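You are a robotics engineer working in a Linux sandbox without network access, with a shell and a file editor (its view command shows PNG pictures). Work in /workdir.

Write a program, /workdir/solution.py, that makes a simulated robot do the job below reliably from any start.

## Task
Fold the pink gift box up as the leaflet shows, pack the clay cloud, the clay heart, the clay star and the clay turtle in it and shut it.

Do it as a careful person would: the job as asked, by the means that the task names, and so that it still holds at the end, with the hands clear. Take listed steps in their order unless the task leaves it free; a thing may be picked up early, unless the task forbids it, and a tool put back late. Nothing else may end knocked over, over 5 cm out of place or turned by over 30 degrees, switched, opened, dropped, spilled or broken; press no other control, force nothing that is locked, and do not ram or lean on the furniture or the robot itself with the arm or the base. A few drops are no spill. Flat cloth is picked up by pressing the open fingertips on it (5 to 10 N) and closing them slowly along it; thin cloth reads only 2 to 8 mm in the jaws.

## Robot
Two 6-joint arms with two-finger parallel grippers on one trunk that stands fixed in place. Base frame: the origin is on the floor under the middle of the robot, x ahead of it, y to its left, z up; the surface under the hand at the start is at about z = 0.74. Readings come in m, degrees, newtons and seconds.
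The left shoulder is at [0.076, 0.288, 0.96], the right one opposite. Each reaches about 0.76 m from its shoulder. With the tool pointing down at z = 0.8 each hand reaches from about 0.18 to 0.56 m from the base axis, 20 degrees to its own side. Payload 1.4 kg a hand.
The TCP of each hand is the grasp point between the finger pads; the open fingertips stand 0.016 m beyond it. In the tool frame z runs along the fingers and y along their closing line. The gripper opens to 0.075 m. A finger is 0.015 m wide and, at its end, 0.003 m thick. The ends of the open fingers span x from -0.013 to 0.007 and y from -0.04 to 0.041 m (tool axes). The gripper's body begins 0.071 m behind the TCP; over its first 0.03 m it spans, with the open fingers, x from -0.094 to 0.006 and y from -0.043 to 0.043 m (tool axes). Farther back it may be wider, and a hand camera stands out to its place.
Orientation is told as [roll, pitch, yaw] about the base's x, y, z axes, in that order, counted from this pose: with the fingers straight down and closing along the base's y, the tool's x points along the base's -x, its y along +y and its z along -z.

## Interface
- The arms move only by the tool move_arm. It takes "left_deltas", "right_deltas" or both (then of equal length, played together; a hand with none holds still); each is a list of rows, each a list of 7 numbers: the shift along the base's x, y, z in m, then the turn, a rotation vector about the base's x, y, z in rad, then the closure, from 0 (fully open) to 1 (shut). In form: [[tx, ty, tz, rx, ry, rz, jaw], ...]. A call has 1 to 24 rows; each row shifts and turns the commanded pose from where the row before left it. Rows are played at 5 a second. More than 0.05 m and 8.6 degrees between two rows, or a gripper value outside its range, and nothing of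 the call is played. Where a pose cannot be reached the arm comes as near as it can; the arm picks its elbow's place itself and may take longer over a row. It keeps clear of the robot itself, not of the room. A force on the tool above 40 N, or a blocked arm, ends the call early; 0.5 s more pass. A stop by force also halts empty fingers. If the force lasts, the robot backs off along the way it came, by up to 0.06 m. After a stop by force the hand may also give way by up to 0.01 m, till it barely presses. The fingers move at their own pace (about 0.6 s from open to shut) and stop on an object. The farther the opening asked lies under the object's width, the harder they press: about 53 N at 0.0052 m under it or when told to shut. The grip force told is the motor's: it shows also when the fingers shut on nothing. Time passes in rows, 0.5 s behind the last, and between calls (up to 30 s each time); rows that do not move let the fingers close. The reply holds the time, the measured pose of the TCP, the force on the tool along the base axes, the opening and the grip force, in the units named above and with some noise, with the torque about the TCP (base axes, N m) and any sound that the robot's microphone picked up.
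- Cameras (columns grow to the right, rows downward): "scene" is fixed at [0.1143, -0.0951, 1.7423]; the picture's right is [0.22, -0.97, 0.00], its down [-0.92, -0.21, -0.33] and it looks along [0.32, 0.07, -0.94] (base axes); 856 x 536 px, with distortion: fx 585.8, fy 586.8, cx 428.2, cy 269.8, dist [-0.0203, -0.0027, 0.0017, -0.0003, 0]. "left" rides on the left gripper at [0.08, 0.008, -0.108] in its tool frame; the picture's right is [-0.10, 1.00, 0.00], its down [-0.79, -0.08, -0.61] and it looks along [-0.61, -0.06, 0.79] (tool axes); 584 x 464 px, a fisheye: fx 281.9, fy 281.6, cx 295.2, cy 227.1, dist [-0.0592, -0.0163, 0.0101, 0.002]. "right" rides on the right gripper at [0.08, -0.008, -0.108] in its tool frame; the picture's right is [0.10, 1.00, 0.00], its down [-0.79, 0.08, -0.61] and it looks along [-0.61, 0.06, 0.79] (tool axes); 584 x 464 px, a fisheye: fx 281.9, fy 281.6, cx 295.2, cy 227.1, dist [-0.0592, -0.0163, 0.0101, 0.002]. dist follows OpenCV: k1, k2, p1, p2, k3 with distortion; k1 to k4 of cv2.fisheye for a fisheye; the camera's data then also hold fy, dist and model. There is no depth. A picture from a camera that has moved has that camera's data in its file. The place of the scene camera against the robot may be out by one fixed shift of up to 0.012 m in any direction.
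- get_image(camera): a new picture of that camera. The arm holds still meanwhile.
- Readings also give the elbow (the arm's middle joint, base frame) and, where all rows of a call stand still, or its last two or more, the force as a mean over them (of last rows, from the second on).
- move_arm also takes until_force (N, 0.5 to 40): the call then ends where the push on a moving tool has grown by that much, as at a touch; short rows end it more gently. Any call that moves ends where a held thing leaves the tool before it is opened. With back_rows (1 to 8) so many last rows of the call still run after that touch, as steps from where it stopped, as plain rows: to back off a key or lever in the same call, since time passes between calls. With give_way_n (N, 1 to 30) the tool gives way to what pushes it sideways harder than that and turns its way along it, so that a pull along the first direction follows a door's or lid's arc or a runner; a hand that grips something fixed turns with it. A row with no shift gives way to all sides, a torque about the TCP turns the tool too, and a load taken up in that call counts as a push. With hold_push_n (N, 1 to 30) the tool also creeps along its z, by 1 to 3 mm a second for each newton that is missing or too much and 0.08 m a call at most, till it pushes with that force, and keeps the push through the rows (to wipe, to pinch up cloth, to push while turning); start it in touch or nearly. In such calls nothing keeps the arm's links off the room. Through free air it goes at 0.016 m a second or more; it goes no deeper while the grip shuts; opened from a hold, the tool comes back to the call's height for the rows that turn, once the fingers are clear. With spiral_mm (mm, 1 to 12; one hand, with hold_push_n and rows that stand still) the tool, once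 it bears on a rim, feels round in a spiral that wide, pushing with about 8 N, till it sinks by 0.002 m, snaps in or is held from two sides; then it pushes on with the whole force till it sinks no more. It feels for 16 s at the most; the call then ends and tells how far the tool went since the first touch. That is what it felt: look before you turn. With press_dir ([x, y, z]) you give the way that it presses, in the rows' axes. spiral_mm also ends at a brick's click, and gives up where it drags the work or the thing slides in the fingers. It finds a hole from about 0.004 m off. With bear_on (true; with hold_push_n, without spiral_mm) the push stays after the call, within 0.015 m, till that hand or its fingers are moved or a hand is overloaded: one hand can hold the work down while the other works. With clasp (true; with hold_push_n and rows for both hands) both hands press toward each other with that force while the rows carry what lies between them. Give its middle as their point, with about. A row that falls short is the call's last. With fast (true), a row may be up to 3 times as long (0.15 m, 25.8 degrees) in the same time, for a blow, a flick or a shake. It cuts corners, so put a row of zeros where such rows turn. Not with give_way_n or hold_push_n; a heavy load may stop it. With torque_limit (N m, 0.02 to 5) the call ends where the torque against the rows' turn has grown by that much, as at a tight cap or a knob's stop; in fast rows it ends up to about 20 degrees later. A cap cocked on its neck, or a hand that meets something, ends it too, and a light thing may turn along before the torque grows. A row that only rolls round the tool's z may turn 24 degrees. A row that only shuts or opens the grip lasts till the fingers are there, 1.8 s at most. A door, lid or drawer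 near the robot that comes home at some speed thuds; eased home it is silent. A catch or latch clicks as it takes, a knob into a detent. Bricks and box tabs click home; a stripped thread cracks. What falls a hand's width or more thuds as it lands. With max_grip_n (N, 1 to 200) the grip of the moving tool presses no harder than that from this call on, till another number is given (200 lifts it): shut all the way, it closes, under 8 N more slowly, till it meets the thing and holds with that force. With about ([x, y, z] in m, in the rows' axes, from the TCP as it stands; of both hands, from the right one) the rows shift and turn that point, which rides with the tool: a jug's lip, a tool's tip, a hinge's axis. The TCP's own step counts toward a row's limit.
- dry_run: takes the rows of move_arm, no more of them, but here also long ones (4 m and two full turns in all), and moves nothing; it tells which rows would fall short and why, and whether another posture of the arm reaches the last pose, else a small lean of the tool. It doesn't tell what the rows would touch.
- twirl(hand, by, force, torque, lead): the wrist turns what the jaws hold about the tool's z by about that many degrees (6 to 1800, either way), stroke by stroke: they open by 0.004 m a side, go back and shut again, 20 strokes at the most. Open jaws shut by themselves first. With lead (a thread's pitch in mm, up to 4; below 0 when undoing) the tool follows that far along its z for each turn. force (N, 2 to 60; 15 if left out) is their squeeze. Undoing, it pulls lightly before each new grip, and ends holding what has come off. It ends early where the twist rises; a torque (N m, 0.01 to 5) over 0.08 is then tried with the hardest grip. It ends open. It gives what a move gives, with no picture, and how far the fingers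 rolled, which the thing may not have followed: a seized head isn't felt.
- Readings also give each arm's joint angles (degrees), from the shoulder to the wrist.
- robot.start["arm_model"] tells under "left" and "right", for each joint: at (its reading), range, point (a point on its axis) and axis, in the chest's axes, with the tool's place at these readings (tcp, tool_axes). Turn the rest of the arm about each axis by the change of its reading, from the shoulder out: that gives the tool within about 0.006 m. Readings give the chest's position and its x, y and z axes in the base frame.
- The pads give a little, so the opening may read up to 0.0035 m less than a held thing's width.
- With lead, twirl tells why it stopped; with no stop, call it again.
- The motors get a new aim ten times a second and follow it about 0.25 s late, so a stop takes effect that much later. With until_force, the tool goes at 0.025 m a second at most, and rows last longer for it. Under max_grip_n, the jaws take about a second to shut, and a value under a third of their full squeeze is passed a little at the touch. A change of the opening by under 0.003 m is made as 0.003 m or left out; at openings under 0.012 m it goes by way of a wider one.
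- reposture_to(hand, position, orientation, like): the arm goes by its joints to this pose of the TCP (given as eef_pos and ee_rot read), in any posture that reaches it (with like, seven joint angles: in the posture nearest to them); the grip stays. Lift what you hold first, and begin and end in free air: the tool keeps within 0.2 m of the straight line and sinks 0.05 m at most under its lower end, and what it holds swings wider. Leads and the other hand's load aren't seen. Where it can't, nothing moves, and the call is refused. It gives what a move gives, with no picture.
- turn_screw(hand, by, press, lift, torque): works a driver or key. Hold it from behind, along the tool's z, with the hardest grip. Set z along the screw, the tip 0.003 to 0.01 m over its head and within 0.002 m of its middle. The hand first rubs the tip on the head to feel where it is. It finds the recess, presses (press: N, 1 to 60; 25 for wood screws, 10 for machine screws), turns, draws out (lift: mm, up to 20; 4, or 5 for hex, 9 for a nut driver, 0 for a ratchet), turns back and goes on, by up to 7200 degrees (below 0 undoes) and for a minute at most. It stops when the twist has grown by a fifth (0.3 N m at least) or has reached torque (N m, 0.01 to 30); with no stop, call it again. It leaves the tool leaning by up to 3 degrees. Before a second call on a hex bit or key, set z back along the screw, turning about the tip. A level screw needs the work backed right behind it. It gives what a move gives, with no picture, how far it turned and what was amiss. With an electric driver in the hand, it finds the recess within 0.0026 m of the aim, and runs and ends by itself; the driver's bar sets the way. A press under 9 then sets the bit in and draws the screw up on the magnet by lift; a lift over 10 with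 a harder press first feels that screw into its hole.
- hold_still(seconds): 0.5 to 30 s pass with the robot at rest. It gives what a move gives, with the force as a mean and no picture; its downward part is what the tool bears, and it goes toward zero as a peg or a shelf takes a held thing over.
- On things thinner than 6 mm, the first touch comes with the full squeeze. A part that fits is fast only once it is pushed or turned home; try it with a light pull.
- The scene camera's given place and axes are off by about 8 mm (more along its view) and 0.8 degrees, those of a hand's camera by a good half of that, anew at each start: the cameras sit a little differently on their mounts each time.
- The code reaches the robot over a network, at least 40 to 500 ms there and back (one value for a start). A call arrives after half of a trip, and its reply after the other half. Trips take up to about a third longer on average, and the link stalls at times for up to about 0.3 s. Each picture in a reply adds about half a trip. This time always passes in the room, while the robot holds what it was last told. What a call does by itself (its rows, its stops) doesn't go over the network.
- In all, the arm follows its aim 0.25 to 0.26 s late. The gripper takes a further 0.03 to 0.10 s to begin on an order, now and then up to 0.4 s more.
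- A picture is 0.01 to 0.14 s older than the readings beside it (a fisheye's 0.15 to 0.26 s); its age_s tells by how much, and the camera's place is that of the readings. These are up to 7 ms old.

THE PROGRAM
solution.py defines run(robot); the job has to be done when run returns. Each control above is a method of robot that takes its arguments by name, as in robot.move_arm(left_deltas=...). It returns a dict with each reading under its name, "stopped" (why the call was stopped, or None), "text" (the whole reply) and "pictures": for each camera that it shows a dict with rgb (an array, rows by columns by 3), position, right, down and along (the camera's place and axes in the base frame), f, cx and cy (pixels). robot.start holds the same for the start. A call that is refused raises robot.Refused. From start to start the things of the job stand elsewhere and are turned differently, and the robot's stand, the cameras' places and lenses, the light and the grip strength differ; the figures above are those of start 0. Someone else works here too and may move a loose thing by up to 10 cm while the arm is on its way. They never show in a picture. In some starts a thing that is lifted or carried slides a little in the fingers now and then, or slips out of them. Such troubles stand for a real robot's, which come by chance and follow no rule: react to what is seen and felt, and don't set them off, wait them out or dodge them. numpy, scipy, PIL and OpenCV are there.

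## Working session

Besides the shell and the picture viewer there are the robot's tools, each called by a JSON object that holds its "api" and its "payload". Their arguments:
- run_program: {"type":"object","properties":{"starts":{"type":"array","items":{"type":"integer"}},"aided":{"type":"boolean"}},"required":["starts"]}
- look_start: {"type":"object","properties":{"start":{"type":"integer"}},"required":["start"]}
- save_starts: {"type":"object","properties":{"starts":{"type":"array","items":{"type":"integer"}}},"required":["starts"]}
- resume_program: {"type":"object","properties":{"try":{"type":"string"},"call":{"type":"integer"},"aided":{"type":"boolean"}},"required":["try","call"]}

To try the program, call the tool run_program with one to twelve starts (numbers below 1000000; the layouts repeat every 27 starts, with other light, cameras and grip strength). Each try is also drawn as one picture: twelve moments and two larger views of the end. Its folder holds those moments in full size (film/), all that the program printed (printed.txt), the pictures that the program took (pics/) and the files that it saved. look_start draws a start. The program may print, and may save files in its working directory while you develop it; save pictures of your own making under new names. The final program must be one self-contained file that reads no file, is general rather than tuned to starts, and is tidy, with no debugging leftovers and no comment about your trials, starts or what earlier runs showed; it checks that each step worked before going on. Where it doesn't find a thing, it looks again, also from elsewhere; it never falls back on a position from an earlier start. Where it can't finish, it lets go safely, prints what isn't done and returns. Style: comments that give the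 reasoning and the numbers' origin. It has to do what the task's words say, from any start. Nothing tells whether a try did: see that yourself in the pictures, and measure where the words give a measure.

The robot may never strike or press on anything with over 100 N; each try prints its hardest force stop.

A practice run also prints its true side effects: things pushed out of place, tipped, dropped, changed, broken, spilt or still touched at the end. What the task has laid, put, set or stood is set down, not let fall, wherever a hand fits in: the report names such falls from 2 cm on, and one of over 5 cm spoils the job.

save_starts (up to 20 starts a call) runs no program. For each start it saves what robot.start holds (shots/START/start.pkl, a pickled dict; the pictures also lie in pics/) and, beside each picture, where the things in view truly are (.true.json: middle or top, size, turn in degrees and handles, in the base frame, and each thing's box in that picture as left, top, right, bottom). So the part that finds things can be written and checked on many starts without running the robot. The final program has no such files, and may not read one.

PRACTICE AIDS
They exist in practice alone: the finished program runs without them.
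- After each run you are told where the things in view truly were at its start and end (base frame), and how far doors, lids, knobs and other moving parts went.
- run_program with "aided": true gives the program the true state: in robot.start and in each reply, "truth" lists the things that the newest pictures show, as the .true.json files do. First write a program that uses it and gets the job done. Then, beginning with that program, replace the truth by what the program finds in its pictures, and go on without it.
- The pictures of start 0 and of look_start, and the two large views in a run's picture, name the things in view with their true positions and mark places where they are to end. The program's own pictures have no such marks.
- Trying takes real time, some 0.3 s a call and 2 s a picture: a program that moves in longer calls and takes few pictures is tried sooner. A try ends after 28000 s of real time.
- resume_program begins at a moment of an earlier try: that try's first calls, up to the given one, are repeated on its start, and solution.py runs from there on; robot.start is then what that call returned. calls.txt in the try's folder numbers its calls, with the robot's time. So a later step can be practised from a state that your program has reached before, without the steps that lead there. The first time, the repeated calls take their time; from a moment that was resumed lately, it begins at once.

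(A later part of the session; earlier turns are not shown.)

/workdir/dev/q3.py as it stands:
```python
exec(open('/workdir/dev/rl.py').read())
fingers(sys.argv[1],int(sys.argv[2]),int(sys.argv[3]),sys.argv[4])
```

```bash
cd /workdir; cat src/e_work.py
```

```text
# ---------------------------------------------------------------------------
# Choosing how and where to do a piece of work, and bringing the card there
# ---------------------------------------------------------------------------
HOVER = 0.045  # a hand comes in from this far behind its grip
SIDES = ("left side", "right side")
AROUND = 0.045  # opening of jaws that go round a panel


def places_around(frame):
    """A grid of places (x, y, heading) where both hands reach the box's floor, and the index of this frame in it."""
    axes = []
    for here, low, high in zip(frame[:2, 3], (0.29, -0.17), (0.55, 0.13)):
        axes.append(here + 0.02 * np.arange(min(0, np.ceil((low - here) / 0.02)), max(0, (high - here) // 0.02) + 1))
    axes.append(flat_place(frame)[2] + np.arange(-150, 151, 10))
    index = tuple(np.abs(axis - here).argmin() for axis, here in zip(axes, flat_place(frame)))
    return np.stack(np.meshgrid(*axes, indexing="ij"), -1), index


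def flood(free, start):
    """How many steps lead from the start to each free node of a grid."""
    steps = np.full(free.shape, np.inf)
    steps[start] = 0
    while True:
        farther = np.where(free, np.minimum(steps, ndimage.minimum_filter(steps, 3, mode="nearest") + 1), steps)
        if (farther == steps).all():
            return steps
        steps = farther


def pinch(name, along, out, slant, flip):
    """A grip on a panel, in the axes of the flat blank, so far along its crease and out from it.

    The hand comes from the panel's free end, slanted toward the crease's y; flip tells on which side its camera is.
    """
    sin, cos = sincos(slant)
    x, z = flip * np.array([-sin, cos, 0]), -np.array([cos, sin, 0])
    return PANELS[name].axes @ pose(np.column_stack([x, np.cross(z, x), z]), [out, along, 0]) @ shift(-TIP)


def upright(tip, yaw, lean=0.0, toward=None):
    """Fingers down at a point; they lean to the camera's side, or toward a given heading."""
    toward = yaw + 180 if toward is None else toward
    tilt = about(UP, toward) @ about(LEFT, lean) @ about(UP, yaw - toward)
    return pose(tilt @ TOOL_DOWN, tip) @ shift(-TIP)


def parking(arm):
    """Out of the card's and the other hand's way."""
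    return upright([0.25, 0.32 * arm.side, 0.95], 10 * arm.side, 5)


class Way:
    """One way for one hand to take part in a piece of work: its poses, in the axes of the card's place."""

    def __init__(self, arm, tools, shapes, opening=0.003, touches=(), cost=0.0, **details):
        self.arm, self.shapes, self.touches, self.cost = arm, shapes, touches, cost
        self.tools = np.broadcast_to(tools, (len(shapes), 4, 4))
        self.openings = np.broadcast_to(opening, len(shapes))
        self.wall = None
        self.loads = []  # aims with the forces that the hand will use, where these are large
        self.__dict__.update(details)


Plan = collections.namedtuple("Plan", "score way helper frame node slides")


class Worker(Sight):
    """Margins are shares of what is ample: 1 is all that one could wish, 0 is touch or the end of reach."""

    def __init__(self, robot):
        super().__init__(robot)
        self.locked = False  # whether the inner wall's tabs have clicked into the floor
        self.chance = np.random.default_rng(0)
        self.fickle = 0.0  # how much chance there is in a choice; more after a failure

    def figure_balls(self, but=None):
        return np.array([(*figure.place, figure.radius) for name, figure in self.figures.items()
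                         if name != but and name not in self.taken]).reshape(-1, 4)

    def margin(self, arm, tools):
        """Of reach, and of room toward stand, leaflet, wall and table."""
        margin = np.atleast_1d(arm.spare(tools) / 15)
        good = margin > 0
        places, radii = apply(np.reshape(tools, margin.shape + (4, 4))[good], BULK[:, :3]), BULK[:, 3]
        margin[good] = np.min([margin[good], (from_stand(places) - radii).min(-1) / 0.025,
                               (self.from_room(places) - radii).min(-1) / 0.04,
                               (places[..., 2] - radii - TABLE)[:, :-1].min(-1) / 0.015], 0)
        return np.minimum(margin, 1)

    def card_margin(self, shapes, frames):
        """How clear the card, in these shapes, is of leaflet, figures and stand in each of these places."""
        rims = np.vstack([shape.rims() for shape in shapes])
        outline = rims[cv2.convexHull(rims[:, :2].astype("float32"), returnPoints=False)[:, 0]]
        outline = np.linspace(outline, np.roll(outline, 1, 0), 4, endpoint=False).reshape(-1, 3)
        points = apply(frames, outline)
        margin = np.minimum(self.from_room(points).min(-1), points[..., 0].min(-1) - 0.1) / 0.02
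        if rims[:, 2].max() > 0.12:
            margin = np.minimum(margin, apply(frames, rims[rims[:, 2] > 0.12])[..., 0].min(-1) / 0.02 - STAND[0] / 0.02)
        for *place, radius in self.figure_balls():
            local = apply(inverse(frames), np.array(place))
            margin = np.minimum(margin, (cdist(local[:, :2], rims[:, :2]).min(1) - radius) / 0.02)
        return np.minimum(margin, 1)

    def own_margin(self, way):
        """Of the hand toward the card. Fingertips have to come near it, so they count as thinner."""
        margin = 1.0
        for tool, shape, opening in zip(way.tools, way.shapes, way.openings):
            hand = hand_balls(opening)
            hand[:, 3] -= np.interp(hand[:, 2], [-0.045, -0.015], [0, 0.009])
            margin = min(margin, shape.clearance(moved(hand, tool), way.touches) / 0.012)
        return margin

    def margins(self, way, frames):
        margin = np.full(len(frames), self.own_margin(way))
        for tool in np.unique(way.tools, axis=0):
            good = margin > 0
            if good.any():
                margin[good] = np.minimum(margin[good], self.margin(way.arm, frames[good] @ tool))
        return margin

    def joint_margin(self, ways, shapes, frame):
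        """Of whole arms toward each other, the card and the figures."""
        margin = 1
        for number, shape in enumerate(shapes):
            # A way with one pose keeps it; one with fewer poses than there are shapes has left by then.
            arms = [way.arm.balls(way.arm.solve(frame @ way.tools[number % len(way.tools)])[0],
                                  hand_balls(way.openings[number % len(way.tools)]))
                    for way in ways if not 1 < len(way.tools) <= number]
            for balls in arms:
                # Fingers are meant to come near the card; their roots may lie against it.
                stout = moved(balls[balls[:, 3] > 0.0095], inverse(frame))
                stout[:, 3] -= 0.009 * (stout[:, 3] < 0.013)
                margin = min(margin, shape.clearance(stout) / 0.012, apart(balls, self.figure_balls()) / 0.01)
            if len(arms) == 2:
                margin = min(margin, (apart(*arms) - 0.01) / 0.04)
        for way, aim in [(way, aim.within(frame)) for way in ways for aim in way.loads if margin > 0]:
            # An arm counts as blocked when it is 0.115 m from the pose asked for, as it may be under a load.
            yielded = gap(aim.tool, way.arm.chain.forward(way.arm.bearing(aim) + way.arm.offsets)[0])
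            margin = min(margin, (0.11 - norm(yielded[:3])) / 0.03)
        if all(way.loads for way in ways) and margin > 0:
            # The robot keeps the poses that are asked for apart, and under a load these lie far beyond the true ones.
            for aims in itertools.product(ways[0].loads, ways[1].loads[:1]):
                arms = [way.arm.balls(way.arm.bearing(aim.within(frame)) + way.arm.offsets, hand_balls(way.openings[0]))
                        for way, aim in zip(ways, aims)]
                margin = min(margin, apart(*arms) / 0.08)
        return margin

    def robot_allows(self, ways, frame):
        """The robot keeps its arms farther apart than their shapes need, and goes by the poses asked for; ask it."""
        aims = [way.loads or [Aim(tool) for tool in way.tools] for way in ways]
        count = len(aims[0]) if ways[1].loads or len(aims[1]) == 1 else min(map(len, aims))
        rows = {}
        for way, some in zip(ways, aims):
            arm = way.arm
            tools = [arm.command] + [arm.chain.forward(arm.bearing(aim.within(frame)))[0]
                                     for aim in [Aim(way.tools[0])] + [some[n if len(some) >= count else 0] for n in range(count)]]
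            rows[arm.name + "_deltas"] = [[*map(float, gap(a, b)), 0.5] for a, b in zip(tools, tools[1:])]
        try:
            text = self.robot.dry_run(**rows)["text"]
        except self.robot.Refused:
            return True
        return "other arm" not in text or "(row 1:" in text

    def slides(self, grips):
        """For each of these grips that can be had now: in how many steps it slides the card to each place."""
        shape, (places, here) = self.shape(), places_around(self.card.frame)
        frames = place_at(*np.moveaxis(places, -1, 0))
        room = self.card_margin([shape], frames.reshape(-1, 4, 4)).reshape(places.shape[:3])
        roomy = room >= min(0.3, room[here] - 0.1)
        found = []
        for way in grips:
            tools = [way.tools[0], backed(way.tools[0], HOVER)]
            taking = Way(way.arm, tools, [shape] * 2, 0.036, way.touches)
            if way.cost == 0 or min(self.margins(taking, frames[here][None])[0],
                                    self.joint_margin([taking], taking.shapes, frames[here])) > 0.2:
                reach = np.full(room.shape, -np.inf)
                reach[roomy] = self.margin(way.arm, frames[roomy] @ way.tools[0])
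                found.append((way, flood(reach >= min(0.3, reach[here] - 0.1), here), reach))
        return found

    def choose(self, ways, helps=(), slides=()):
        """The best of these ways, the best help by the other hand, and the best place that the card can be slid to."""
        places, here = places_around(self.card.frame)
        steps = np.min([flood(np.zeros(places.shape[:3], bool), here)] + [slide[1] for slide in slides], 0)
        nodes = np.argwhere(steps < np.inf)
        frames = place_at(*places[tuple(nodes.T)].T)
        room = self.card_margin([s for way in ways[:1] + ways[-1:] for s in way.shapes], frames) if slides else np.ones(1)
        nodes, frames, room = nodes[room > 0], frames[room > 0], room[room > 0]
        # Sliding the card far costs time and is a risk; so is a new grip.
        away = norm(nodes - here)
        toll = 0.018 * away + 0.04 * (away > 0) + self.fickle * self.chance.random(len(nodes))

        def rated(candidates):
            found = [(way, np.minimum(room, self.margins(way, frames))) for way in candidates]
            return [(way, margin, way.cost + self.fickle * self.chance.random())
                    for way, margin in found if margin.max(initial=0) > 0]

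        options = []
        helpers = rated(helps) if helps else [(None, room, 0)]
        for (way, first, cost), (helper, second, more) in itertools.product(rated(ways), helpers):
            if helper is None or helper.arm is not way.arm:
                margin = np.minimum(first, second)
                best = np.argmax(np.where(margin > 0, margin - toll, -9))
                if margin[best] > 0:
                    options.append((margin[best], toll[best] + cost + more, way, helper, best))
        checked = []
        for margin, cost, way, helper, best in sorted(options, key=lambda option: option[1] - option[0])[:1200]:
            if sum(plan.score >= margin - cost for plan in checked) >= 12:
                break
            margin = min(margin, self.joint_margin([way, helper] if helper else [way], way.shapes, frames[best]))
            if margin > 0:
                checked.append(Plan(margin - cost, way, helper, frames[best], tuple(nodes[best]), slides))
        for plan in sorted(checked, key=lambda plan: -plan.score)[:40]:
            if plan.helper is None or self.robot_allows([plan.way, plan.helper], plan.frame):
                return plan
        raise Trouble("no way to reach it")

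    @staticmethod
    def best_of(planner, choices):
        plans = []
        for choice in choices:
            with contextlib.suppress(Trouble):
                plans.append(planner(choice))
        if not plans:
            raise Trouble("no way to reach it")
        return max(plans, key=lambda plan: plan.score)

    def shape(self):
        """The card as it is, in the axes of its place."""
        return Card(np.eye(4), self.card.angles)

    def wall_grips(self, walls, shapes=None, arms=None):
        """Ways to hold the card by a standing wall; the present one is the cheapest."""
        shapes = shapes or [self.shape()]
        grips = []
        for arm, wall, along, slant, flip in itertools.product(
                arms or self.arms, walls, (-0.025, 0.025), (-42, -28, -12, 12, 28, 42), (1, -1)):
            if flip * slant > -20:
                grips.append((arm, wall, pinch(wall, along, 0.026, slant, flip), 0.15))
        if self.holder and self.holder.wall in walls and self.holder.arm in (arms or self.arms):
            grips.append((self.holder.arm, self.holder.wall, self.holder.grip, 0))
        return [Way(arm, [shape.frames[wall] @ grip for shape in shapes], shapes, 0.009 if wall == "front" else 0.003,
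                    [wall] + ["rim", "inner", "left front ear", "right front ear"] * (wall == "front"),
                    cost, wall=wall, grip=grip) for arm, wall, grip, cost in grips]

    def any_slides(self):
        walls = ["front"] * self.locked + [name for name in SIDES if self.card.angles[name] > 45]
        return self.slides(self.wall_grips(walls))

    def travel(self, arm, tool, opening=None, load=(), card=None):
        """Through free air, by the joints, to a pose in the base frame; load is what the hand holds, as balls."""
        end, spare = arm.solve(tool)
        if spare < 0:
            raise Trouble(f"the {arm.name} hand cannot reach that far")
        if opening is not None:
            arm.wanted_opening = opening
        hand = np.vstack([hand_balls(arm.wanted_opening), *load])
        other, figures, card = self.other(arm).balls(), self.figure_balls(), card or self.card

        def clearance(joints):
            balls = arm.balls(joints, hand)
            places, radii = balls[:, :3], balls[:, 3]
            stand = np.where(places[:, 2] - radii < 1.0, from_stand(places), 1)  # the upper arm rises from it
            fixed = np.min([places[:, 2] - TABLE, stand, self.from_room(places) - 0.005], 0) - radii
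            return min(fixed.min(), apart(balls, figures),
                       apart(balls, other) - 0.03, card.clearance(balls) if card else 1)

        if clearance(end) < -0.025:
            raise Trouble(f"there is no room for the {arm.name} hand")
        path, arm.trim = [arm.goal + arm.offsets], np.zeros(6)
        for joints in route(arm, end, clearance)[1:]:
            count = 1 + int(np.abs((joints - path[-1]) / [0.08, 0.08, 0.09, 0.11, 0.11, 0.13]).max())
            path += list(np.linspace(path[-1], joints, count + 1)[1:])
        self.move({arm: [Aim(tool) for tool in arm.chain.forward(np.array(path[1:]))[0]]}, step=0.045, rest=1)
        arm.rebase()

    def park(self, *arms):
        for arm in arms:
            if norm(gap(arm.aim.tool, parking(arm))[:3]) > 0.03:
                self.travel(arm, parking(arm))

    def on_card(self, aim):
        return (aim if isinstance(aim, Aim) else Aim(aim)).within(self.card.frame)

    def hover(self, arm, tool, opening):
        """Goes to a pose in the card's axes and looks; follows the card if it proves to be elsewhere."""
        for _ in range(3):
            self.travel(arm, self.card.frame @ tool, opening)
            self.look(arm)
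            if norm(gap(arm.tool, self.card.frame @ tool)[:3]) < 0.02:
                return
        raise Trouble("the card is not where it was seen")

    def clamp(self, arm, aim=None):
        """Shuts the jaws on card. Empty they read 0, on one ply 2.3 mm."""
        arm.wanted_opening = 0
        self.move({arm: aim or arm.aim}, step=0.004, rest=4, max_grip_n=50)
        self.check_grip(arm)

    @staticmethod
    def check_grip(arm):
        if not 0.001 < arm.opening < 0.013:
            raise Trouble(f"the {arm.name} hand has no hold of the card")

    def open_and_leave(self, arm):
        self.move({arm: Aim(arm.aim.tool, opening=arm.wanted_opening)})
        self.jaws(arm, np.clip(arm.opening + 0.014, 0.03, OPEN))
        tools = [backed(arm.aim.tool, distance) for distance in (0.015, 0.03, HOVER)]
        self.move({arm: [Aim(tool) for tool in tools if arm.spare(tool) > 0] or arm.aim}, step=0.015)

    def let_go(self):
        if self.holder:
            arm, self.holder = self.holder.arm, None
            self.open_and_leave(arm)
            self.believe(self.card)

    def take(self, way):
        if not (self.holder and self.holder.arm is way.arm and np.array_equal(self.holder.grip, way.grip)):
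            self.let_go()
            self.park(self.other(way.arm))
            self.hover(way.arm, backed(self.shape().frames[way.wall] @ way.grip, HOVER), 0.036)
            self.move({way.arm: Aim(self.card.frames[way.wall] @ way.grip)})
            self.settle(way.arm, 0.003)
            self.clamp(way.arm)
            self.holder = way

    def bring(self, plan):
        """Slides the card to the plan's place by a wall, if it is not there; then the helper takes its wall."""
        places, here = places_around(self.card.frame)
        if plan.node != here:
            def toll(slide):
                way, steps, reach = slide
                keeps = plan.helper and plan.helper.wall == way.wall and plan.helper.arm is way.arm \
                    and np.array_equal(plan.helper.grip, way.grip)
                return 0.02 * steps[plan.node] + way.cost - 0.15 * bool(keeps) - 0.5 * min(reach[here], reach[plan.node])

            way, steps, _ = min((slide for slide in plan.slides if slide[1][plan.node] < np.inf), key=toll)
            path = [plan.node]
            while steps[path[0]] > 0:
                # Back through the flood, as near to the straight line as it allows.
                count, node = steps[path[0]], np.array(path[0])
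                before = [other for other in np.argwhere(steps == count - 1) if np.abs(other - node).max() == 1]
                path.insert(0, tuple(min(before, key=lambda other: norm(
                    other - here - (plan.node - np.array(here)) * (count - 1) / steps[plan.node]))))
            self.take(way)
            self.park(self.other(way.arm))
            held = inverse(self.card.frame) @ way.arm.aim.tool
            self.move({way.arm: [Aim(place_at(*places[node]) @ held) for node in path[1:]]}, step=0.02, rest=1)
            self.believe(self.card.at(plan.frame), 0.008)
            self.check_grip(way.arm)
        if plan.helper and plan.helper.wall:
            self.take(plan.helper)

    def presses(self, spots, shapes, newtons):
        """Ways to hold the card down with shut fingertips."""
        flat = [name for name in NAMES if all(shape.frames[name][2, 2] > 0.99 for shape in shapes)]
        leans = [(0, 0)] + list(itertools.product((12, 24), range(0, 360, 45)))
        tools = [(upright([*spot, 0.005], yaw, lean, toward), lean)
                 for spot, yaw, (lean, toward) in itertools.product(spots, range(0, 360, 45), leans)]
        return [Way(arm, tool, shapes, 0, flat, lean / 300, loads=[Aim(tool, -newtons * UP)])
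                for arm in self.arms for tool, lean in tools]

    def press(self, way):
        self.hover(way.arm, backed(way.tools[0], 0.025), 0)
        self.move({way.arm: [self.on_card(way.tools[0]), self.on_card(way.loads[-1])]}, step=0.007)

    def lift_off(self, arm):
        self.move({arm: [Aim(arm.aim.tool), Aim(backed(arm.aim.tool, 0.025))]})
```

```bash
cd /workdir; cat src/g_job.py; cat dev/x_log.py; cat dev/build.sh
```

```text
# ---------------------------------------------------------------------------
# The figures, and the job as a whole
# ---------------------------------------------------------------------------
FIGURES = ("cloud", "heart", "star", "turtle")
YAWS = np.arange(0, 360, 15)
LOAD = [(0, 0, 0.004, 0.015)]  # a figure between the fingers, as a ball
# How far a hand may lean to get at a far figure, and how far short of its middle it may take it.
REACHES = [(lean, 0) for lean in (0, 12, 24, 33, 41, 48, 55)] + [(48, 0.006), (55, 0.006), (55, 0.012)]
FIGURE_GRIP = 12
WALLS = np.array([0.07, 0.072])  # half the room inside the box


def grasps(places, yaws, lean):
    """Poses that have the middle of the pads at a figure's flanks, and the fingers' lowest corner on the table."""
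    sin, cos = sincos(yaws)
    behind = np.interp(lean, [0, 54], [0.011, -0.002]) * np.column_stack([cos, sin, 0 * sin])
    # From 50 degrees on the camera would lie lower than the fingertips.
    corners = (places - behind) * [1, 1, 0] + (TABLE + np.interp(lean, [49, 55], [0, 0.007])) * UP
    return upright(corners, yaws, lean) @ shift([-0.006, 0, 0])


def raised(tool, height):
    """A hand that leans far is near the end of its reach, so it also draws back as it rises."""
    level = tool[..., :3, 2] * [1, 1, 0]
    return shift(height * (UP - level * np.interp(norm(level), [0.45, 0.7], [0, 0.7])[..., None])) @ tool


class Packer(Folder):
    def best_pose(self, arm, name, tools, opening, costs):
        """Of these poses at the table, the best one, and its score."""
        margins = np.min([self.margin(arm, raised(tools, height)) for height in (0.01, 0.07)]
                         + [(arm.spare(tools) + 2) / 15], 0)
        hand, figures, best = hand_balls(opening), self.figure_balls(name), (-np.inf, None)
        other = self.other(arm)
        parked = other.balls(other.solve(parking(other))[0])
        for index in np.argsort(np.where(margins > 0, costs - margins, np.inf))[:200]:
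            if margins[index] <= 0 or margins[index] - costs[index] <= best[0]:
                break
            balls = arm.balls(arm.solve(tools[index])[0], hand)
            margin = min(margins[index], apart(balls, figures) / 0.008 + 0.5, apart(balls, parked) / 0.04 - 1.5,
                         (self.from_room(balls[:, :3]) - balls[:, 3]).min() / 0.02,
                         self.card.clearance(balls[balls[:, 2] - balls[:, 3] > TABLE + 0.012]) / 0.009)
            if margin > 0 and margin - costs[index] > best[0]:
                best = margin - costs[index], tools[index]
        return best

    def plan_carry(self, name, spots, costs, arms):
        """A hand, a grasp, and where it sets the figure down; it leans alike both times, so the figure lands flat."""
        figure, plans = self.figures[name], []
        awkward = np.array([figure.awkwardness(yaw) for yaw in YAWS])
        places, yaws = np.repeat(spots, len(YAWS[::2]), 0), np.tile(YAWS[::2], len(spots))
        for arm, (lean, short) in itertools.product(arms, REACHES):
            turns = np.abs((YAWS - np.degrees(np.arctan2(*-arm.tool[1::-1, 0])) + 180) % 360 - 180) / 900
            tools = grasps(figure.place - short * unit(figure.place - arm.chain.foot - figure.place[2] * UP), YAWS, lean)
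            first, grasp = self.best_pose(arm, name, tools, 0.07,
                                          awkward + turns + self.fickle * self.chance.random(len(YAWS)))
            if grasp is not None:
                second, down = self.best_pose(arm, name, grasps(places, yaws, lean), 0.048,
                                              np.repeat(costs, len(YAWS[::2])))
                if down is not None:
                    plans.append((first + second - lean / 50 - short / 0.01, arm, grasp, down))
        if not plans:
            raise Trouble(f"no way to carry the {name}")
        return max(plans, key=lambda plan: plan[0])[1:]

    def carry(self, name, targets):
        """Takes a figure to the best of the spots that targets() gives with their costs."""
        def over(tool):
            """The camera is to see the figure from above, also when the hand leans."""
            return raised(tool, np.interp(tool[2, 2], [-1, -0.6], [0.05, 0.095]))

        arm, grasp, down = self.plan_carry(name, *targets(), self.arms)
        self.park(self.other(arm))
        for _ in range(4):
            self.travel(arm, over(grasp), 0.07)
            self.figures[name].spread = 0.05
            if name not in self.look(arm, strict=False):
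                raise Trouble(f"the {name} is not where it was seen")
            arm, grasp, down = self.plan_carry(name, *targets(), [arm])
            if norm(gap(over(grasp), arm.tool) * [1, 1, 1, 0.03, 0.03, 0.03]) < 0.03:
                break
        self.move({arm: Aim(raised(grasp, 0.022))}, rest=1)
        self.settle(arm, 0.002)
        self.touch_down(arm, grasp)
        self.taken.add(name)
        try:
            self.jaws(arm, 0, max_grip_n=FIGURE_GRIP)
            self.wait(0.7)
            self.check_figure(arm, name)
            self.move({arm: Aim(raised(grasp, 0.03))})
            self.check_figure(arm, name)
            inside = self.in_box(down[:3, 3])
            self.travel(arm, raised(down, 0.07 if inside else 0.03), load=LOAD)
            self.check_figure(arm, name)
            self.settle(arm, 0.003)
            self.touch_down(arm, shift(CARD * inside * UP) @ down)
            self.jaws(arm, min(OPEN, arm.opening + 0.014))
        finally:
            self.taken.discard(name)
            self.figures[name].place[:2], self.figures[name].spread = apply(arm.tool, TIP)[:2], 0.05
        self.move({arm: [Aim(raised(down, 0.025)), Aim(over(down))]})
        self.look(arm, strict=False)

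    def touch_down(self, arm, tool):
        """The figures are domes, and are held only at their very foot; so the fingertips feel for the table."""
        self.move({arm: [Aim(raised(tool, 0.008)), Aim(tool), Aim(tool, -3 * UP)]}, step=0.008, rest=2)
        self.move({arm: Aim(shift(min(0, arm.tool[2, 3] - tool[2, 3]) * UP) @ tool)})

    @staticmethod
    def check_figure(arm, name):
        if not 0.012 < arm.opening < 0.06:
            raise Trouble(f"the {name} is not in the {arm.name} hand")

    def in_box(self, place):
        return self.locked and (np.abs(apply(inverse(self.card.frame), place)[:2]) < WALLS).all()

    def put_aside(self, name):
        """The card needs the whole middle of the table. A hand takes the figure as far to the left as it can."""
        def targets():
            spots = np.array(list(itertools.product(np.arange(0.24, 0.5, 0.025), np.arange(
                self.left_end, self.figures[name].place[1] + 0.03, -0.025), [TABLE + FIGURE_HEIGHT / 2]))).reshape(-1, 3)
            others = cdist(spots, self.figure_balls(name)[:, :3]).min(1, initial=1)
            card = np.array([self.card.clearance(np.array([[*spot, 0]])) for spot in spots])
            spots = spots[(others > 0.07) & (card > 0.045) & (self.from_room(spots) > 0.055)]
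            if not len(spots):
                raise Trouble(f"no free place for the {name}")
            # Short of the left end, any place will do from which the left hand can take it on.
            onward = 4 * np.maximum(0, norm((spots - self.left.chain.foot)[:, :2]) - 0.42)
            there = spots[:, 1] > self.aside + 0.02
            return spots, np.where(there, 3 * (self.left_end - spots[:, 1]), 0.65 + onward) + spots[:, 0]

        self.carry(name, targets)

    def pack(self, name):
        shape = self.shape()
        corners = np.array([(x, y, FIGURE_HEIGHT / 2) for x in (-0.028, 0.03) for y in (-0.031, 0.031)])
        if not any(self.in_box(figure.place) for figure in self.figures.values()):
            arm = self.arms[int(self.figures[name].place[1] < 0)]
            ways = [Way(arm, upright(np.array([[0, -0.03, 0.01], [0, 0.03, 0.01], [0, 0, 0.09]]), yaw, lean), [shape] * 3,
                        0.045, ["floor"]) for yaw in range(0, 360, 30) for lean in (0, 12)]
            self.bring(self.choose(ways, slides=self.any_slides()))
        self.let_go()

        def targets():
            spots = np.array([corner + [x, y, 0] for corner in corners for x in (-0.007, 0, 0.007) for y in (-0.007, 0, 0.007)])
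            spots = apply(self.card.frame, spots)
            others = cdist(spots, self.figure_balls(name)[:, :3]).min(1, initial=1)
            # The corners far from the hand are filled first, and well out, so that room is left for the rest.
            costs = 2 * (spots - self.card.frame[:3, 3]) @ unit(self.figures[name].place - self.card.frame[:3, 3]) \
                - 12 * norm((spots - self.card.frame[:3, 3])[:, :2]) + 40 * np.maximum(0, 0.055 - others)
            return spots[others > 0.04], costs[others > 0.04]

        self.carry(name, targets)


class Job(Packer):
    def __init__(self, robot):
        super().__init__(robot)
        self.left_end = None  # as far to the left as the table is known to go

    def views(self, arm):
        """Poses from which a hand sees the table from several sides, and then whatever stands at its back."""
        s = arm.side
        return [upright([0.4, 0.12 * s, 0.93], 0, 20), upright([0.38, 0.13 * s, 0.85], -65 * s, 20),
                upright([0.4, 0.08 * s, 0.86], 0, 35, 90 * s), upright([0.4, 0.05 * s, 0.86], -20 * s, 0),
                upright([0.42, 0.08 * s, 0.98], 12 * s, 52), upright([0.42, 0.3 * s, 0.98], -8 * s, 52)]

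    def survey(self):
        """Finds blank, figures and leaflet. The blank's known cut also shows how the arms' readings err."""
        self.park(*self.arms)
        pictures = [self.picture(None)]
        for arm in self.arms:
            for tool in self.views(arm):
                self.travel(arm, tool, OPEN)
                pictures.append(self.picture(arm))
            self.park(arm)
            self.mount_camera(arm, [picture for picture in pictures if picture.arm is arm])
        self.find_blank(pictures[:2] + pictures[7:] + pictures[2:7])
        for picture in pictures:
            self.spot_figures(picture)
        self.bounds(self.find_leaflet(pictures))

    def bounds(self, printed):
        """Room and table go at least as far to the left as the things on it, and the leaflet's print."""
        seen = [figure.place[1] + 0.06 for figure in self.figures.values()]
        room = max(*seen, *printed[:, 1], self.card.rims()[:, 1].max() + 0.03)
        self.wall, self.left_end = max(self.wall, room), min(0.41, room - 0.06)
        self.aside = min(0.27, self.left_end - 0.09)

    def look_round(self):
        """After trouble: the card from the scene's camera and from both hands, and the figures anew."""
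        self.park(*self.arms)
        for figure in self.figures.values():
            figure.spread = 0.05
        self.look(None, strict=False, far=0.24, turned=177)
        for arm in self.arms:
            for lean, yaw in ((25, -45), (10, -20), (20, 0)):
                place = np.clip(self.card.frame[:3, 3] + [-0.03, 0.09 * arm.side, 0.2], [0.3, -0.25, 0], [0.46, 0.2, 1])
                with contextlib.suppress(Trouble):
                    self.travel(arm, upright(place, yaw * arm.side, lean), OPEN)
                    self.look(arm, far=0.24, turned=177)
                    break
            self.park(arm)

    def withdraw(self):
        """Takes the load off both hands, lowers the card or a figure to what is under it, and lets everything go."""
        holder, self.holder = self.holder, None
        for arm in sorted(self.arms, key=lambda arm: bool(holder) and arm is holder.arm):
            with contextlib.suppress(Trouble):
                self.move({arm: Aim(arm.tool, opening=arm.wanted_opening)})
                if holder and arm is holder.arm:
                    self.move({arm: Aim(self.card.frames[holder.wall] @ holder.grip)})
                elif arm.wanted_opening == 0 and arm.opening > 0.016:
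                    self.move({arm: Aim(shift((TABLE - apply(arm.tool, TIP)[2]) * UP) @ arm.tool)}, until_force=8)
            with contextlib.suppress(Trouble):
                if apply(arm.tool, TIP)[2] < TABLE + 0.07 or self.card and self.card.clearance(arm.balls()) < 0.012:
                    self.open_and_leave(arm)
                arm.rebase()

    def next_step(self):
        """What the card and the figures call for next, in the leaflet's order: its name, the deed, and its creases."""
        if self.card is None:
            return "finding the things", self.survey, []
        angles = self.card.angles
        if not self.taken and len(self.figures) < len(FIGURES):
            return "finding the figures", self.look_round, []
        if max(angles.values()) < 10:
            for name in sorted(self.figures, key=lambda name: -self.figures[name].place[1]):
                if self.figures[name].place[1] < self.aside:
                    return f"putting the {name} aside", lambda: self.put_aside(name), []
        if not self.locked:
            low, high = sorted(SIDES, key=angles.get)
            if angles[high] < 45:
                return "raising the first side", self.first_side, SIDES
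            if angles[low] < 68:
                name = low if angles[high] >= 68 else high
                return f"raising the {name}", lambda: self.side(name), SIDES
            ears = [name for name in FOLDS if name.endswith("ear") and angles[name] < (77 if "back" in name else 66)]
            if ears:
                return f"folding {len(ears)} ears", lambda: self.ears(ears), ears
            if angles["front"] < 20:
                return "raising the front", self.raise_front, ["front"]
            return "rolling the front over", self.front, ["front", "rim", "inner"]
        if not self.taken:
            if angles["back"] < 30:
                return "raising the back", self.back, ["back"]
            for name, least, top in (("left wing", 72, 143), ("right wing", 72, 143), ("flap", 76, 152)):
                if angles[name] < least:
                    return f"bending the {name}", lambda: self.lid_flap(name, top), [name]
            for name in sorted(self.figures, key=lambda name: self.figures[name].place[1]):
                if not self.in_box(self.figures[name].place):
                    return f"packing the {name}", lambda: self.pack(name), []
            self.taken = set(FIGURES)
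        if angles["back"] + angles["lid"] < 172:
            return "shutting the lid", self.shut, ["back", "lid"]
        return None

    def work(self):
        """Does the job; gives the step that could not be done, if any."""
        tries = collections.Counter()
        while step := self.next_step():
            name, deed, creases = step
            if tries[name] == 5:
                return name
            self.fickle = 0.12 * tries[name]
            tries[name] += 1
            try:
                deed()
            except Trouble as trouble:
                print(f"Trouble in {name}: {trouble}")
                self.withdraw()
                if self.card:
                    self.believe(self.card, 0.02, creases, 30)
                    with contextlib.suppress(Trouble):
                        self.look_round()
        return None


def run(robot):
    job = Job(robot)
    undone = job.work()
    job.withdraw()
    with contextlib.suppress(Trouble):
        job.park(*job.arms)
    print(f"Not done: {undone}, and what follows it." if undone else "The box is folded, packed and shut.")


# ---- development logging ----
import pickle, builtins, os, traceback, time
np.set_printoptions(suppress=True,linewidth=200,precision=3)
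GUARD=globals().get('GUARD',True); LOG=globals().get('LOG','log.txt'); STOP=globals().get('STOP',None); RESUME=globals().get('RESUME',None); SAVE=globals().get('SAVE','')
def log(*a): builtins.print(*a,file=open(LOG,'a'))
def print(*a):
    log(*a)
    if LOG=='log.txt': builtins.print(' '.join(map(str,a))[:130])
TRUE_={'front wall':'front','wall top':'rim','inner wall':'inner','back wall':'back','lid flap':'flap','left lid wing':'left wing','right lid wing':'right wing'}
def short(k): return ''.join(w[0] for w in k.split()) if ' ' in k else k
def parse(T):
    out={'angles':{},'figs':{}}
    for t in T or ():
        n=t['name']
        if n=='pink gift box': out['place']=np.array([*t['centre'][:2],(t['yaw']+270)%360-180]); out['tilt']=t['tilt']
        elif n.startswith('clay'): out['figs'][n[5:]]=np.array(t['centre'])
        elif 'now' in t: out['angles'][TRUE_.get(n[14:],n[14:])]=t['now']
    return out
class Counted:
    def __init__(s,robot,n=0): s.r=robot; s.n=n; s.start=robot.start; s.Refused=robot.Refused; s.clock=0; s.truth=None; s.moves=[]; s.job=None
    def __getattr__(s,k):
        def f(**kw):
            s.n+=1; r=getattr(s.r,k)(**kw); s.clock=r.get('clock',s.clock)
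            if k=='get_image': s.truth=r.get('truth'); s.pic={a:b for a,b in r['pictures'][kw['camera']].items() if a!='rgb' or SAVE}
            elif k!='dry_run':
                ex={a:b for a,b in r.items() if not a.startswith(('left_','right_','chest','left joints','right joints')) and a not in('text','clock','truth','pictures','stops so far') and not a.startswith(('stopped in','head pan','hardest press')) and b}
                if ex: log('   !!',s.n,str(ex)[:300])
                fr=[f.name for f in traceback.extract_stack()[:-1] if f.name not in('play','move','work','run','<lambda>','f','<module>')][-3:]
                s.moves.append(dict(n=s.n,clock=s.clock,by=fr,r={a:b for a,b in r.items() if a.startswith(('left_','right_'))},card=s.job.card and (s.job.card.frame,s.job.card.angles),aim={a.name:(a.aim.tool,a.force,a.point,a.wanted_opening,a.offsets) for a in s.job.arms}))
            return r
        return f
LOOKS=[]
_picture=Sight.picture
def picture(s,arm,pic=None):
    p=_picture(s,arm,pic); r=s.robot; p.truth=parse(r.truth)
    p.entry=dict(n=r.n,cam=arm.name if arm else 'scene',pic=r.pic,truth=p.truth,arms={a.name:(a.joints,a.goal,a.offsets,a.mount,a.opening,a.wanted_opening) for a in s.arms}); LOOKS.append(p.entry); return p
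Sight.picture=picture
def errors(s,T):
    d=flat_place(s.card.frame)-T.get('place',flat_place(s.card.frame)); d[2]=(d[2]+180)%360-180
    return d,{k:s.card.angles[k]-v for k,v in T['angles'].items()}
_fit=Sight.fit; FITS=[]
def fit(s,*a): FITS.append(_fit(s,*a)); return FITS[-1]
Sight.fit=fit
_study=Sight.study
def study(s,p,**k):
    p.entry['prior']=(s.state.copy(),s.covariance.copy()); p.entry['held']=bool(s.holder); FITS.clear(); t=time.time(); ok=_study(s,p,**k); T=p.truth; d,da=errors(s,T); p.entry['post']=s.state.copy(); f=max(FITS,key=lambda f:f.score)
    log('   look',s.robot.n,p.entry['cam'][0],'ok' if ok else 'BAD','%d/%d'%(f.right,f.wrong),*(['x%d'%len(FITS)] if len(FITS)>1 else []),(d*[1e3,1e3,1]).round().astype(int),*(['tilt',T['tilt']] if T.get('tilt',0)>1 else []),' '.join('%s=%.0f%+.0f'%(short(k),T['angles'][k],v) for k,v in da.items() if abs(v)>3.5))
    if GUARD and 'place' in T and T['tilt']<4 and (not ok or norm(d[:2])>.016 or abs(d[2])>5 or max(map(abs,da.values()),default=0)>15):
        log('   GUARD'); s.state,s.covariance=p.entry['prior']; s.state,s.covariance=s.reset(PLACE,T['place']*[1,1,np.pi/180],[.004,.004,.015])
        for k,v in T['angles'].items(): s.state,s.covariance=s.reset([3+FOLDS.index(k)],np.radians(v),.02)
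        f=_fit(s,p,s.state,s.covariance); log('   refit %d/%d'%(f.right,f.wrong))
        if f.wrong<.4*f.right: s.state,s.covariance=f.state,f.covariance
        s.card=s.card_of(s.state,True); ok=True
        for a in s.arms: a.offsets=s.state[ERRORS[a.name]][:12].reshape(2,6).sum(0)
    return ok
Sight.study=study
_choose=Worker.choose
def choose(s,*a,**k):
    t=time.time(); p=_choose(s,*a,**k); w,h=p.way,p.helper
    log('   plan',getattr(w,'name',''),w.arm.name,flat_place(p.frame).round(2),'score %.2f'%p.score,h and (h.wall,round(h.cost,2)),'%.1fs'%(time.time()-t)); return p
Worker.choose=choose
_allows=Worker.robot_allows
def allows(s,*a):
    ok=_allows(s,*a)
    if not ok: log('   refused by dry run')
    return ok
Worker.robot_allows=allows
def peek(s,arm,tag):
    s.robot.get_image(camera=arm.name if arm else 'scene'); T=parse(s.robot.truth); LOOKS.append(dict(n=s.robot.n,cam=arm.name if arm else 'scene',pic=s.robot.pic,truth=T,arms={a.name:(a.joints,a.goal,a.offsets,a.mount,a.opening,a.wanted_opening) for a in s.arms}))
    d,da=errors(s,T); log('   peek',s.robot.n,tag,(d*[1e3,1e3,1]).round().astype(int),'tilt',T.get('tilt'),' '.join('%s=%.0f'%(short(k),v) for k,v in sorted(T['angles'].items()) if abs(v)>3))
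if globals().get('PEEK'):
    def wrap(cls,name,when):
        f=getattr(cls,name)
        def g(s,*a,**k):
            if name=='wait':
                f(s,*a,**k)
                if a[0]>=DWELL: peek(s,s.holder and s.other(s.holder.arm) if 'crease' in [x.name for x in traceback.extract_stack()] else s.holder and s.holder.arm,'dwell')
                return
            peek(s,a[0],name); return f(s,*a,**k)
        setattr(cls,name,g)
    wrap(Worker,'clamp',0); wrap(Rig,'wait',1)
if globals().get('STEERPEEK'):
    _steer=Rig.steer
    def steer(s,arm,*a,**k):
        f=_steer(s,arm,*a,**k); peek(s,arm,'steer'); return f
    Rig.steer=steer
    _loosely=Rig.loosely
    def loosely(s,arm,*a,**k):
        _loosely(s,arm,*a,**k)
        if traceback.extract_stack()[-2].name=='squeeze': peek(s,arm,'squeeze op %.1f g %.1f'%(arm.opening*1e3,arm.grip))
    Rig.loosely=loosely
    _off=Worker.lift_off
    def off(s,arm):
        if traceback.extract_stack()[-2].name in('front','shut'): peek(s,arm,'off')
        _off(s,arm)
    Worker.lift_off=off
    _leave=Worker.open_and_leave
    def leave(s,arm):
        if 'front' in [x.name for x in traceback.extract_stack()]: peek(s,arm,'leave')
        _leave(s,arm)
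    Worker.open_and_leave=leave
_rebase=Arm.rebase
def rebase(s):
    miss=gap(s.chain.forward(s.goal)[0],s.reading)
    if norm(miss*[1,1,1,.2,.2,.2])>.008: log('   rebase',JOB.robot.n,s.name,(miss[:3]*1e3).round(),np.degrees(miss[3:]).round(1))
    _rebase(s)
Arm.rebase=rebase
_withdraw=Job.withdraw; TROUBLES=[]
def withdraw(s):
    e=sys.exc_info()
    if e[2]: TROUBLES.append(1); log('   at',s.robot.n,[(f.name,f.lineno) for f in traceback.extract_tb(e[2])[1:]])
    _withdraw(s)
Job.withdraw=withdraw
import sys
_next=Job.next_step
def dump(s): pickle.dump(dict(looks=LOOKS,moves=s.robot.moves),open(SAVE+'log.pkl','wb'))
def next_step(s):
    step=_next(s); r=s.robot; T=parse(r.truth)
    if s.card:
        log('  state',flat_place(s.card.frame).round(3),' '.join('%s=%.0f'%(short(k),a) for k,a in s.card.angles.items() if abs(a)>3))
        if step and ('aside' in step[0] or 'pack' in step[0] or 'first' in step[0]):
            for e in LOOKS: T['figs'].update(e['truth']['figs'])
            log('  figs',' '.join('%s %s%s'%(k,(f.place[:2]*1e3).round().astype(int),((f.place-T['figs'].get(k,f.place))[:2]*1e3).round().astype(int)) for k,f in s.figures.items()))
        if len(LOOKS)==13 and not RESUME: log('  survey',(errors(s,LOOKS[0]['truth'])[0]*[1e3,1e3,1]).round(),'leaflet',s.leaflet and (np.array([s.leaflet[1][0],[s.leaflet[1][0,0],s.leaflet[1][1,1]]])@s.leaflet[0]).ravel().round(2),'left_end %.2f'%s.left_end,[np.degrees(a.offsets).round(1).tolist() for a in s.arms])
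    log('STEP',r.n,'t=%.0f'%r.clock,step and step[0]); dump(s)
    s.robot=None; pickle.dump(s,open(SAVE+'job%d.pkl'%r.n,'wb')) if not SAVE else None; s.robot=r
    if STOP and step and STOP(s,r,step[0]): print('DEV STOP before',step[0]); raise SystemExit_
    return step
Job.next_step=next_step
class Loader(pickle.Unpickler):
    def find_class(s,m,n): return globals()[n] if n in('Job','Arm','Chain','Card','Figure','Way','Stance') else super().find_class(m,n)
def _reduce(s):
    return dict.fromkeys,([],),None
class Saver(pickle.Pickler):
    def persistent_id(s,o): return o.__name__ if isinstance(o,type) and o.__name__ in('Job','Arm','Chain','Card','Figure','Way','Stance') else None
Loader.persistent_load=lambda s,n: globals()[n]
_dump=pickle.dump
class pickle_:
    load=staticmethod(lambda f: Loader(f).load()); dump=staticmethod(lambda o,f: Saver(f).dump(o))
pickle=pickle_
_init=Job.__init__
def init(s,robot):
    global RESUME
    if isinstance(RESUME,list):
        def dist(c):
            L=[m for m in pickle.load(open('/workdir/runs/%s/log.pkl'%c[0],'rb'))['moves'] if m['n']<=c[1]][-1]
            return abs(L['clock']-robot.start['clock'])/100+sum(norm(np.subtract(L['r'][k],robot.start[k])) for k in('left_eef_pos','right_eef_pos'))*10
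        RESUME=min(RESUME,key=dist); log('resumed',RESUME)
    if RESUME:
        s.__dict__.update(pickle.load(open('/workdir/runs/%s/job%d.pkl'%RESUME,'rb')).__dict__); s.robot=Counted(robot,RESUME[1])
        s.fickle=0
        for a in s.arms: a.doubts=[1,1/2,1/3]
    else: _init(s,Counted(robot))
    s.robot.job=s; globals()['JOB']=s
Job.__init__=init
_run=run
class SystemExit_(Exception): pass
def run(robot):
    try: _run(robot)
    except SystemExit_: pass
    except Exception: print(traceback.format_exc()[-1200:])
    dump(JOB)
#!/bin/sh
# build.sh [python line with dev settings]   |   build.sh final
cd /workdir; cat src/[a-g]_*.py > solution.py
[ "$1" = final ] || { echo "$1" >> solution.py; cat dev/x_log.py >> solution.py; }
python3 -m py_compile solution.py
```

```bash
cd /workdir; python dev/q3.py 054_start5 436 456 left; cat runs/054_start5/log.txt | tail -40; cat runs/053_start5/log.txt | tail -32
```

```text
436 loosely (-81, 2, 19) (-52, 2, 30) aim (-84, 0, 23) (-53, 1, 34) F [-0.7 -0.1 -5. ] [-2.9  0.2 -2.1] op 30.9 g 1.1
438 loosely (-80, 0, 4) (-52, 0, 5) aim (-84, 0, 4) (-55, 1, 4) F [0. 0. 0.] [3.8 1.3 2.8] op 28.5 g 3.0
440 loosely (-78, 0, 5) (-69, 0, 4) aim (-70, 1, 4) (-70, 1, 4) F [0. 0. 0.] [2.2 1.  0.3] op 8.3 g 52.6
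442 loosely (-80, 2, 5) (-71, 2, 5) aim (-79, 1, 5) (-79, 1, 5) F [0. 0. 3.] [-6.1 -2.   0.6] op 8.5 g 53.0
444 loosely (-84, 3, 5) (-63, 3, 6) aim (-86, 1, 6) (-66, 1, 6) F [0. 0. 0.] [ 0.5  1.2 -0.3] op 20.6 g 0.1
446 front (-89, 0, 59) (-68, 1, 59) aim (-84, 1, 65) (-64, 1, 65) F [0. 0. 0.] [0.  0.  2.2] op 20.6 g 0.1
447 jaws (-79, 1, 60) (-76, 1, 60) aim (-76, 1, 65) (-72, 1, 65) F [0. 0. 0.] [-0.1  0.2  2.4] op 3.4 g 0.0
448 settle (-75, 1, 67) (-72, 1, 67) aim (-76, 1, 65) (-72, 1, 65) F [0. 0. 0.] [-0.1  0.9  1.8] op 3.4 g 0.0
449 settle (-76, 1, 68) (-72, 1, 68) aim (-76, 1, 65) (-72, 1, 65) F [0. 0. 0.] [-0.7  0.2  0.3] op 3.4 g 0.1
450 settle (-74, 1, 65) (-71, 1, 65) aim (-76, 1, 65) (-72, 1, 65) F [0. 0. 0.] [-5.5 -2.  -0.7] op 3.4 g 0.1
451 front (-73, 3, 51) (-69, 3, 51) aim (-76, 1, 53) (-72, 1, 53) F [  0.   0. -22.] [  2.5  -0.6 -19.8] op 3.4 g 0.5
453 lift_off (-71, 2, 83) (-68, 2, 83) aim (-76, 1, 78) (-72, 1, 78) F [0. 0. 0.] [-0.3 -0.1  1.6] op 3.4 g 0.2
454 front (-65, 2, 77) (-62, 3, 77) aim (-73, 1, 65) (-69, 1, 65) F [0. 0. 0.] [ 1.3  0.8 -1.2] op 3.4 g 0.1
455 jaws (-65, 2, 77) (-62, 2, 77) aim (-73, 1, 65) (-69, 1, 65) F [0. 0. 0.] [ 2.1  0.2 -0.3] op 3.4 g 0.0
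456 settle (-74, 0, 62) (-71, 1, 62) aim (-73, 1, 65) (-69, 1, 65) F [0. 0. 0.] [-2.4 -1.2 -0.9] op 3.4 g 0.1
resumed ('052_start5', 378)
  state [  0.44   -0.042 -46.691] front=39 ls=85 lfe=79 lbe=90 rs=85 rfe=83 rbe=91
STEP 378 t=0 rolling the front over
   plan  left [  0.46  -0.04 -56.69] score 0.83 (None, 0.04) 35.4s
   peek 382 leave [ 6  2 -1] tilt 0 back=4 front=38 lbe=90 lfe=80 ls=82 rbe=90 rfe=83 rs=85
   look 388 r ok 196/1 [3 0 0] 
   look 392 l ok 120/9 [3 0 0] 
   peek 396 steer [3 1 0] tilt 0 back=4 front=38 lbe=90 lfe=80 ls=82 rbe=90 rfe=83 rs=85
   peek 400 steer [2 1 1] tilt 0 back=4 front=54 lbe=90 lfe=81 ls=81 rbe=90 rfe=83 rs=84
   peek 404 steer [2 1 1] tilt 0 back=4 front=63 lbe=90 lfe=83 ls=81 rbe=90 rfe=85 rs=84 rim=3
   peek 407 steer [2 1 1] tilt 0 back=4 front=74 inner=3 lbe=90 lfe=86 ls=81 rbe=90 rfe=87 rs=83 rim=4
   peek 411 steer [2 1 1] tilt 0 back=4 front=87 inner=3 lbe=90 lfe=89 ls=81 rbe=90 rfe=89 rs=83 rim=4
   peek 415 steer [2 1 1] tilt 0 back=4 front=91 inner=10 lbe=90 lfe=92 ls=81 rbe=90 rfe=92 rs=83 rim=12
   peek 419 steer [2 1 1] tilt 0 back=4 front=91 inner=13 lbe=90 lfe=96 ls=81 rbe=90 rfe=98 rs=83 rim=28
   peek 423 steer [2 1 1] tilt 0 back=4 front=91 inner=12 lbe=90 lfe=97 ls=81 rbe=90 rfe=95 rs=83 rim=46
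   peek 427 steer [2 1 1] tilt 0 back=4 front=84 inner=12 lbe=90 lfe=90 ls=84 rbe=90 rfe=90 rs=84 rim=66
   peek 429 steer [2 1 1] tilt 0 back=4 front=84 inner=13 lbe=90 lfe=90 ls=87 rbe=90 rfe=90 rs=87 rim=79
   peek 433 steer [2 1 1] tilt 0 back=4 front=87 inner=29 lbe=90 lfe=92 ls=91 rbe=90 rfe=93 rs=92 rim=93
   peek 437 steer [2 1 1] tilt 0 back=4 front=88 inner=41 lbe=90 lfe=90 ls=91 rbe=90 rfe=90 rs=91 rim=97
   peek 439 squeeze op 28.5 g 3.0 [2 1 1] tilt 0 back=4 front=89 inner=60 lbe=90 lfe=90 ls=91 rbe=90 rfe=90 rs=91 rim=97
   peek 441 squeeze op 8.3 g 52.6 [2 2 1] tilt 0 back=4 front=90 inner=110 lbe=90 lfe=90 ls=91 rbe=90 rfe=90 rs=89 rim=70
   peek 443 squeeze op 8.5 g 53.0 [2 2 1] tilt 0 back=4 front=90 inner=112 lbe=90 lfe=90 ls=91 rbe=90 rfe=90 rs=89 rim=68
   peek 445 squeeze op 20.6 g 0.1 [ 3 -1  1] tilt 0 back=4 front=89 inner=99 lbe=90 lfe=90 ls=91 rbe=90 rfe=90 rs=89 rim=71
squeeze 0.0085 0.1 0.0029466418744527726
   peek 452 off [ 3 -1  1] tilt 0 back=4 front=54 inner=70 lbe=90 lfe=88 ls=90 rbe=90 rfe=88 rs=90 rim=51
   peek 460 off [ 3 -1  1] tilt 0 back=4 front=55 inner=74 lbe=90 lfe=88 ls=90 rbe=90 rfe=88 rs=90 rim=47
   peek 468 off [ 3 -1  1] tilt 0 back=4 front=51 inner=67 lbe=89 lfe=88 ls=90 rbe=90 rfe=88 rs=90 rim=54
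   peek 475 off [ 3 -1  1] tilt 0 back=4 front=53 inner=72 lbe=89 lfe=88 ls=90 rbe=90 rfe=89 rs=90 rim=49
Trouble in rolling the front over: the tabs have not clicked
   at 476 [('front', 1771)]
   look 484 s ok 44/0 x19 [12 -7 -1] inner=62+9 front=52-11 lfe=86-7
   look 487 l ok 179/4 [ 6 -5 -1] inner=62+9 rim=51-4 lfe=86-7 front=52-8
   look 491 r ok 209/5 [ 6 -1  0] inner=62+7 front=52-5
  state [  0.464  -0.05  -56.24 ] front=46 rim=49 inner=70 ls=89 lfe=79 lbe=90 rs=86 rfe=83 rbe=91
STEP 492 t=886 rolling the front over
DEV STOP before rolling the front over
   peek 396 steer [3 1 0] tilt 0 back=4 front=38 lbe=90 lfe=80 ls=82 rbe=90 rfe=83 rs=85
   peek 400 steer [2 1 0] tilt 0 back=4 front=54 lbe=90 lfe=81 ls=81 rbe=90 rfe=84 rs=84
   peek 404 steer [2 1 0] tilt 0 back=4 front=63 lbe=90 lfe=83 ls=81 rbe=90 rfe=85 rs=84 rim=3
   peek 407 steer [2 1 0] tilt 0 back=4 front=74 inner=3 lbe=90 lfe=86 ls=81 rbe=90 rfe=87 rs=83 rim=4
   peek 411 steer [2 1 0] tilt 0 back=4 front=87 inner=3 lbe=90 lfe=89 ls=81 rbe=90 rfe=89 rs=83 rim=4
   peek 415 steer [2 1 0] tilt 0 back=4 front=91 inner=10 lbe=90 lfe=92 ls=81 rbe=90 rfe=92 rs=83 rim=13
   peek 419 steer [2 1 0] tilt 0 back=4 front=91 inner=13 lbe=90 lfe=95 ls=81 rbe=90 rfe=97 rs=83 rim=29
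   peek 423 steer [2 1 0] tilt 0 back=4 front=91 inner=12 lbe=90 lfe=97 ls=81 rbe=90 rfe=95 rs=83 rim=46
   peek 427 steer [2 1 0] tilt 0 back=4 front=89 inner=12 lbe=90 lfe=96 ls=82 rbe=90 rfe=94 rs=83 rim=58
   peek 429 steer [2 1 0] tilt 0 back=4 front=84 inner=13 lbe=90 lfe=89 ls=88 rbe=90 rfe=89 rs=88 rim=84
   peek 433 steer [2 1 0] tilt 0 back=4 front=87 inner=21 lbe=90 lfe=90 ls=91 rbe=90 rfe=94 rs=92 rim=94
   peek 437 steer [2 1 0] tilt 0 back=4 front=88 inner=42 lbe=90 lfe=90 ls=91 rbe=90 rfe=90 rs=91 rim=97
   peek 439 squeeze op 29.6 g 1.4 [2 1 0] tilt 0 back=4 front=89 inner=59 lbe=90 lfe=90 ls=91 rbe=90 rfe=90 rs=91 rim=97
   peek 441 squeeze op 8.5 g 39.2 [2 2 1] tilt 0 back=4 front=90 inner=107 lbe=90 lfe=90 ls=90 rbe=90 rfe=90 rs=88 rim=73
   peek 443 squeeze op 8.6 g 40.2 [2 2 0] tilt 0 back=4 front=90 inner=109 lbe=90 lfe=90 ls=90 rbe=90 rfe=90 rs=88 rim=71
   peek 445 squeeze op 19.7 g 0.5 [2 2 0] tilt 0 back=4 front=90 inner=109 lbe=90 lfe=90 ls=90 rbe=90 rfe=90 rs=88 rim=70
squeeze 0.0086 0.5
   peek 446 leave [2 2 0] tilt 0 back=4 front=90 inner=109 lbe=90 lfe=90 ls=90 rbe=90 rfe=90 rs=88 rim=70
   look 451 l ok 96/11 [6 2 0] rim=70+21 inner=109-19 rfe=90-5 lfe=90-10 ls=90-5
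   GUARD
   refit 67/32
Trouble in rolling the front over: the tabs have not clicked
   at 463 [('front', 1770)]
   !! 466 {'stopped': 'stopped in row 1 (right hand): the force on the tool passed its limit at 40 N (the readings are from after the stop); the commanded pose is now the measured one'}
   look 473 s ok 40/0 x19 [13 -8 -1] rim=50-14 inner=66+21 front=52-10 rfe=85+5
   GUARD
   refit 42/0
   look 476 l ok 173/4 [ 3 -2  0] 
   look 480 r ok 209/1 [5 0 0] 
  state [  0.461  -0.05  -55.796] front=52 rim=51 inner=66 back=4 ls=89 lfe=86 lbe=89 rs=86 rfe=85 rbe=89
STEP 481 t=868 rolling the front over
DEV STOP before rolling the front over
```

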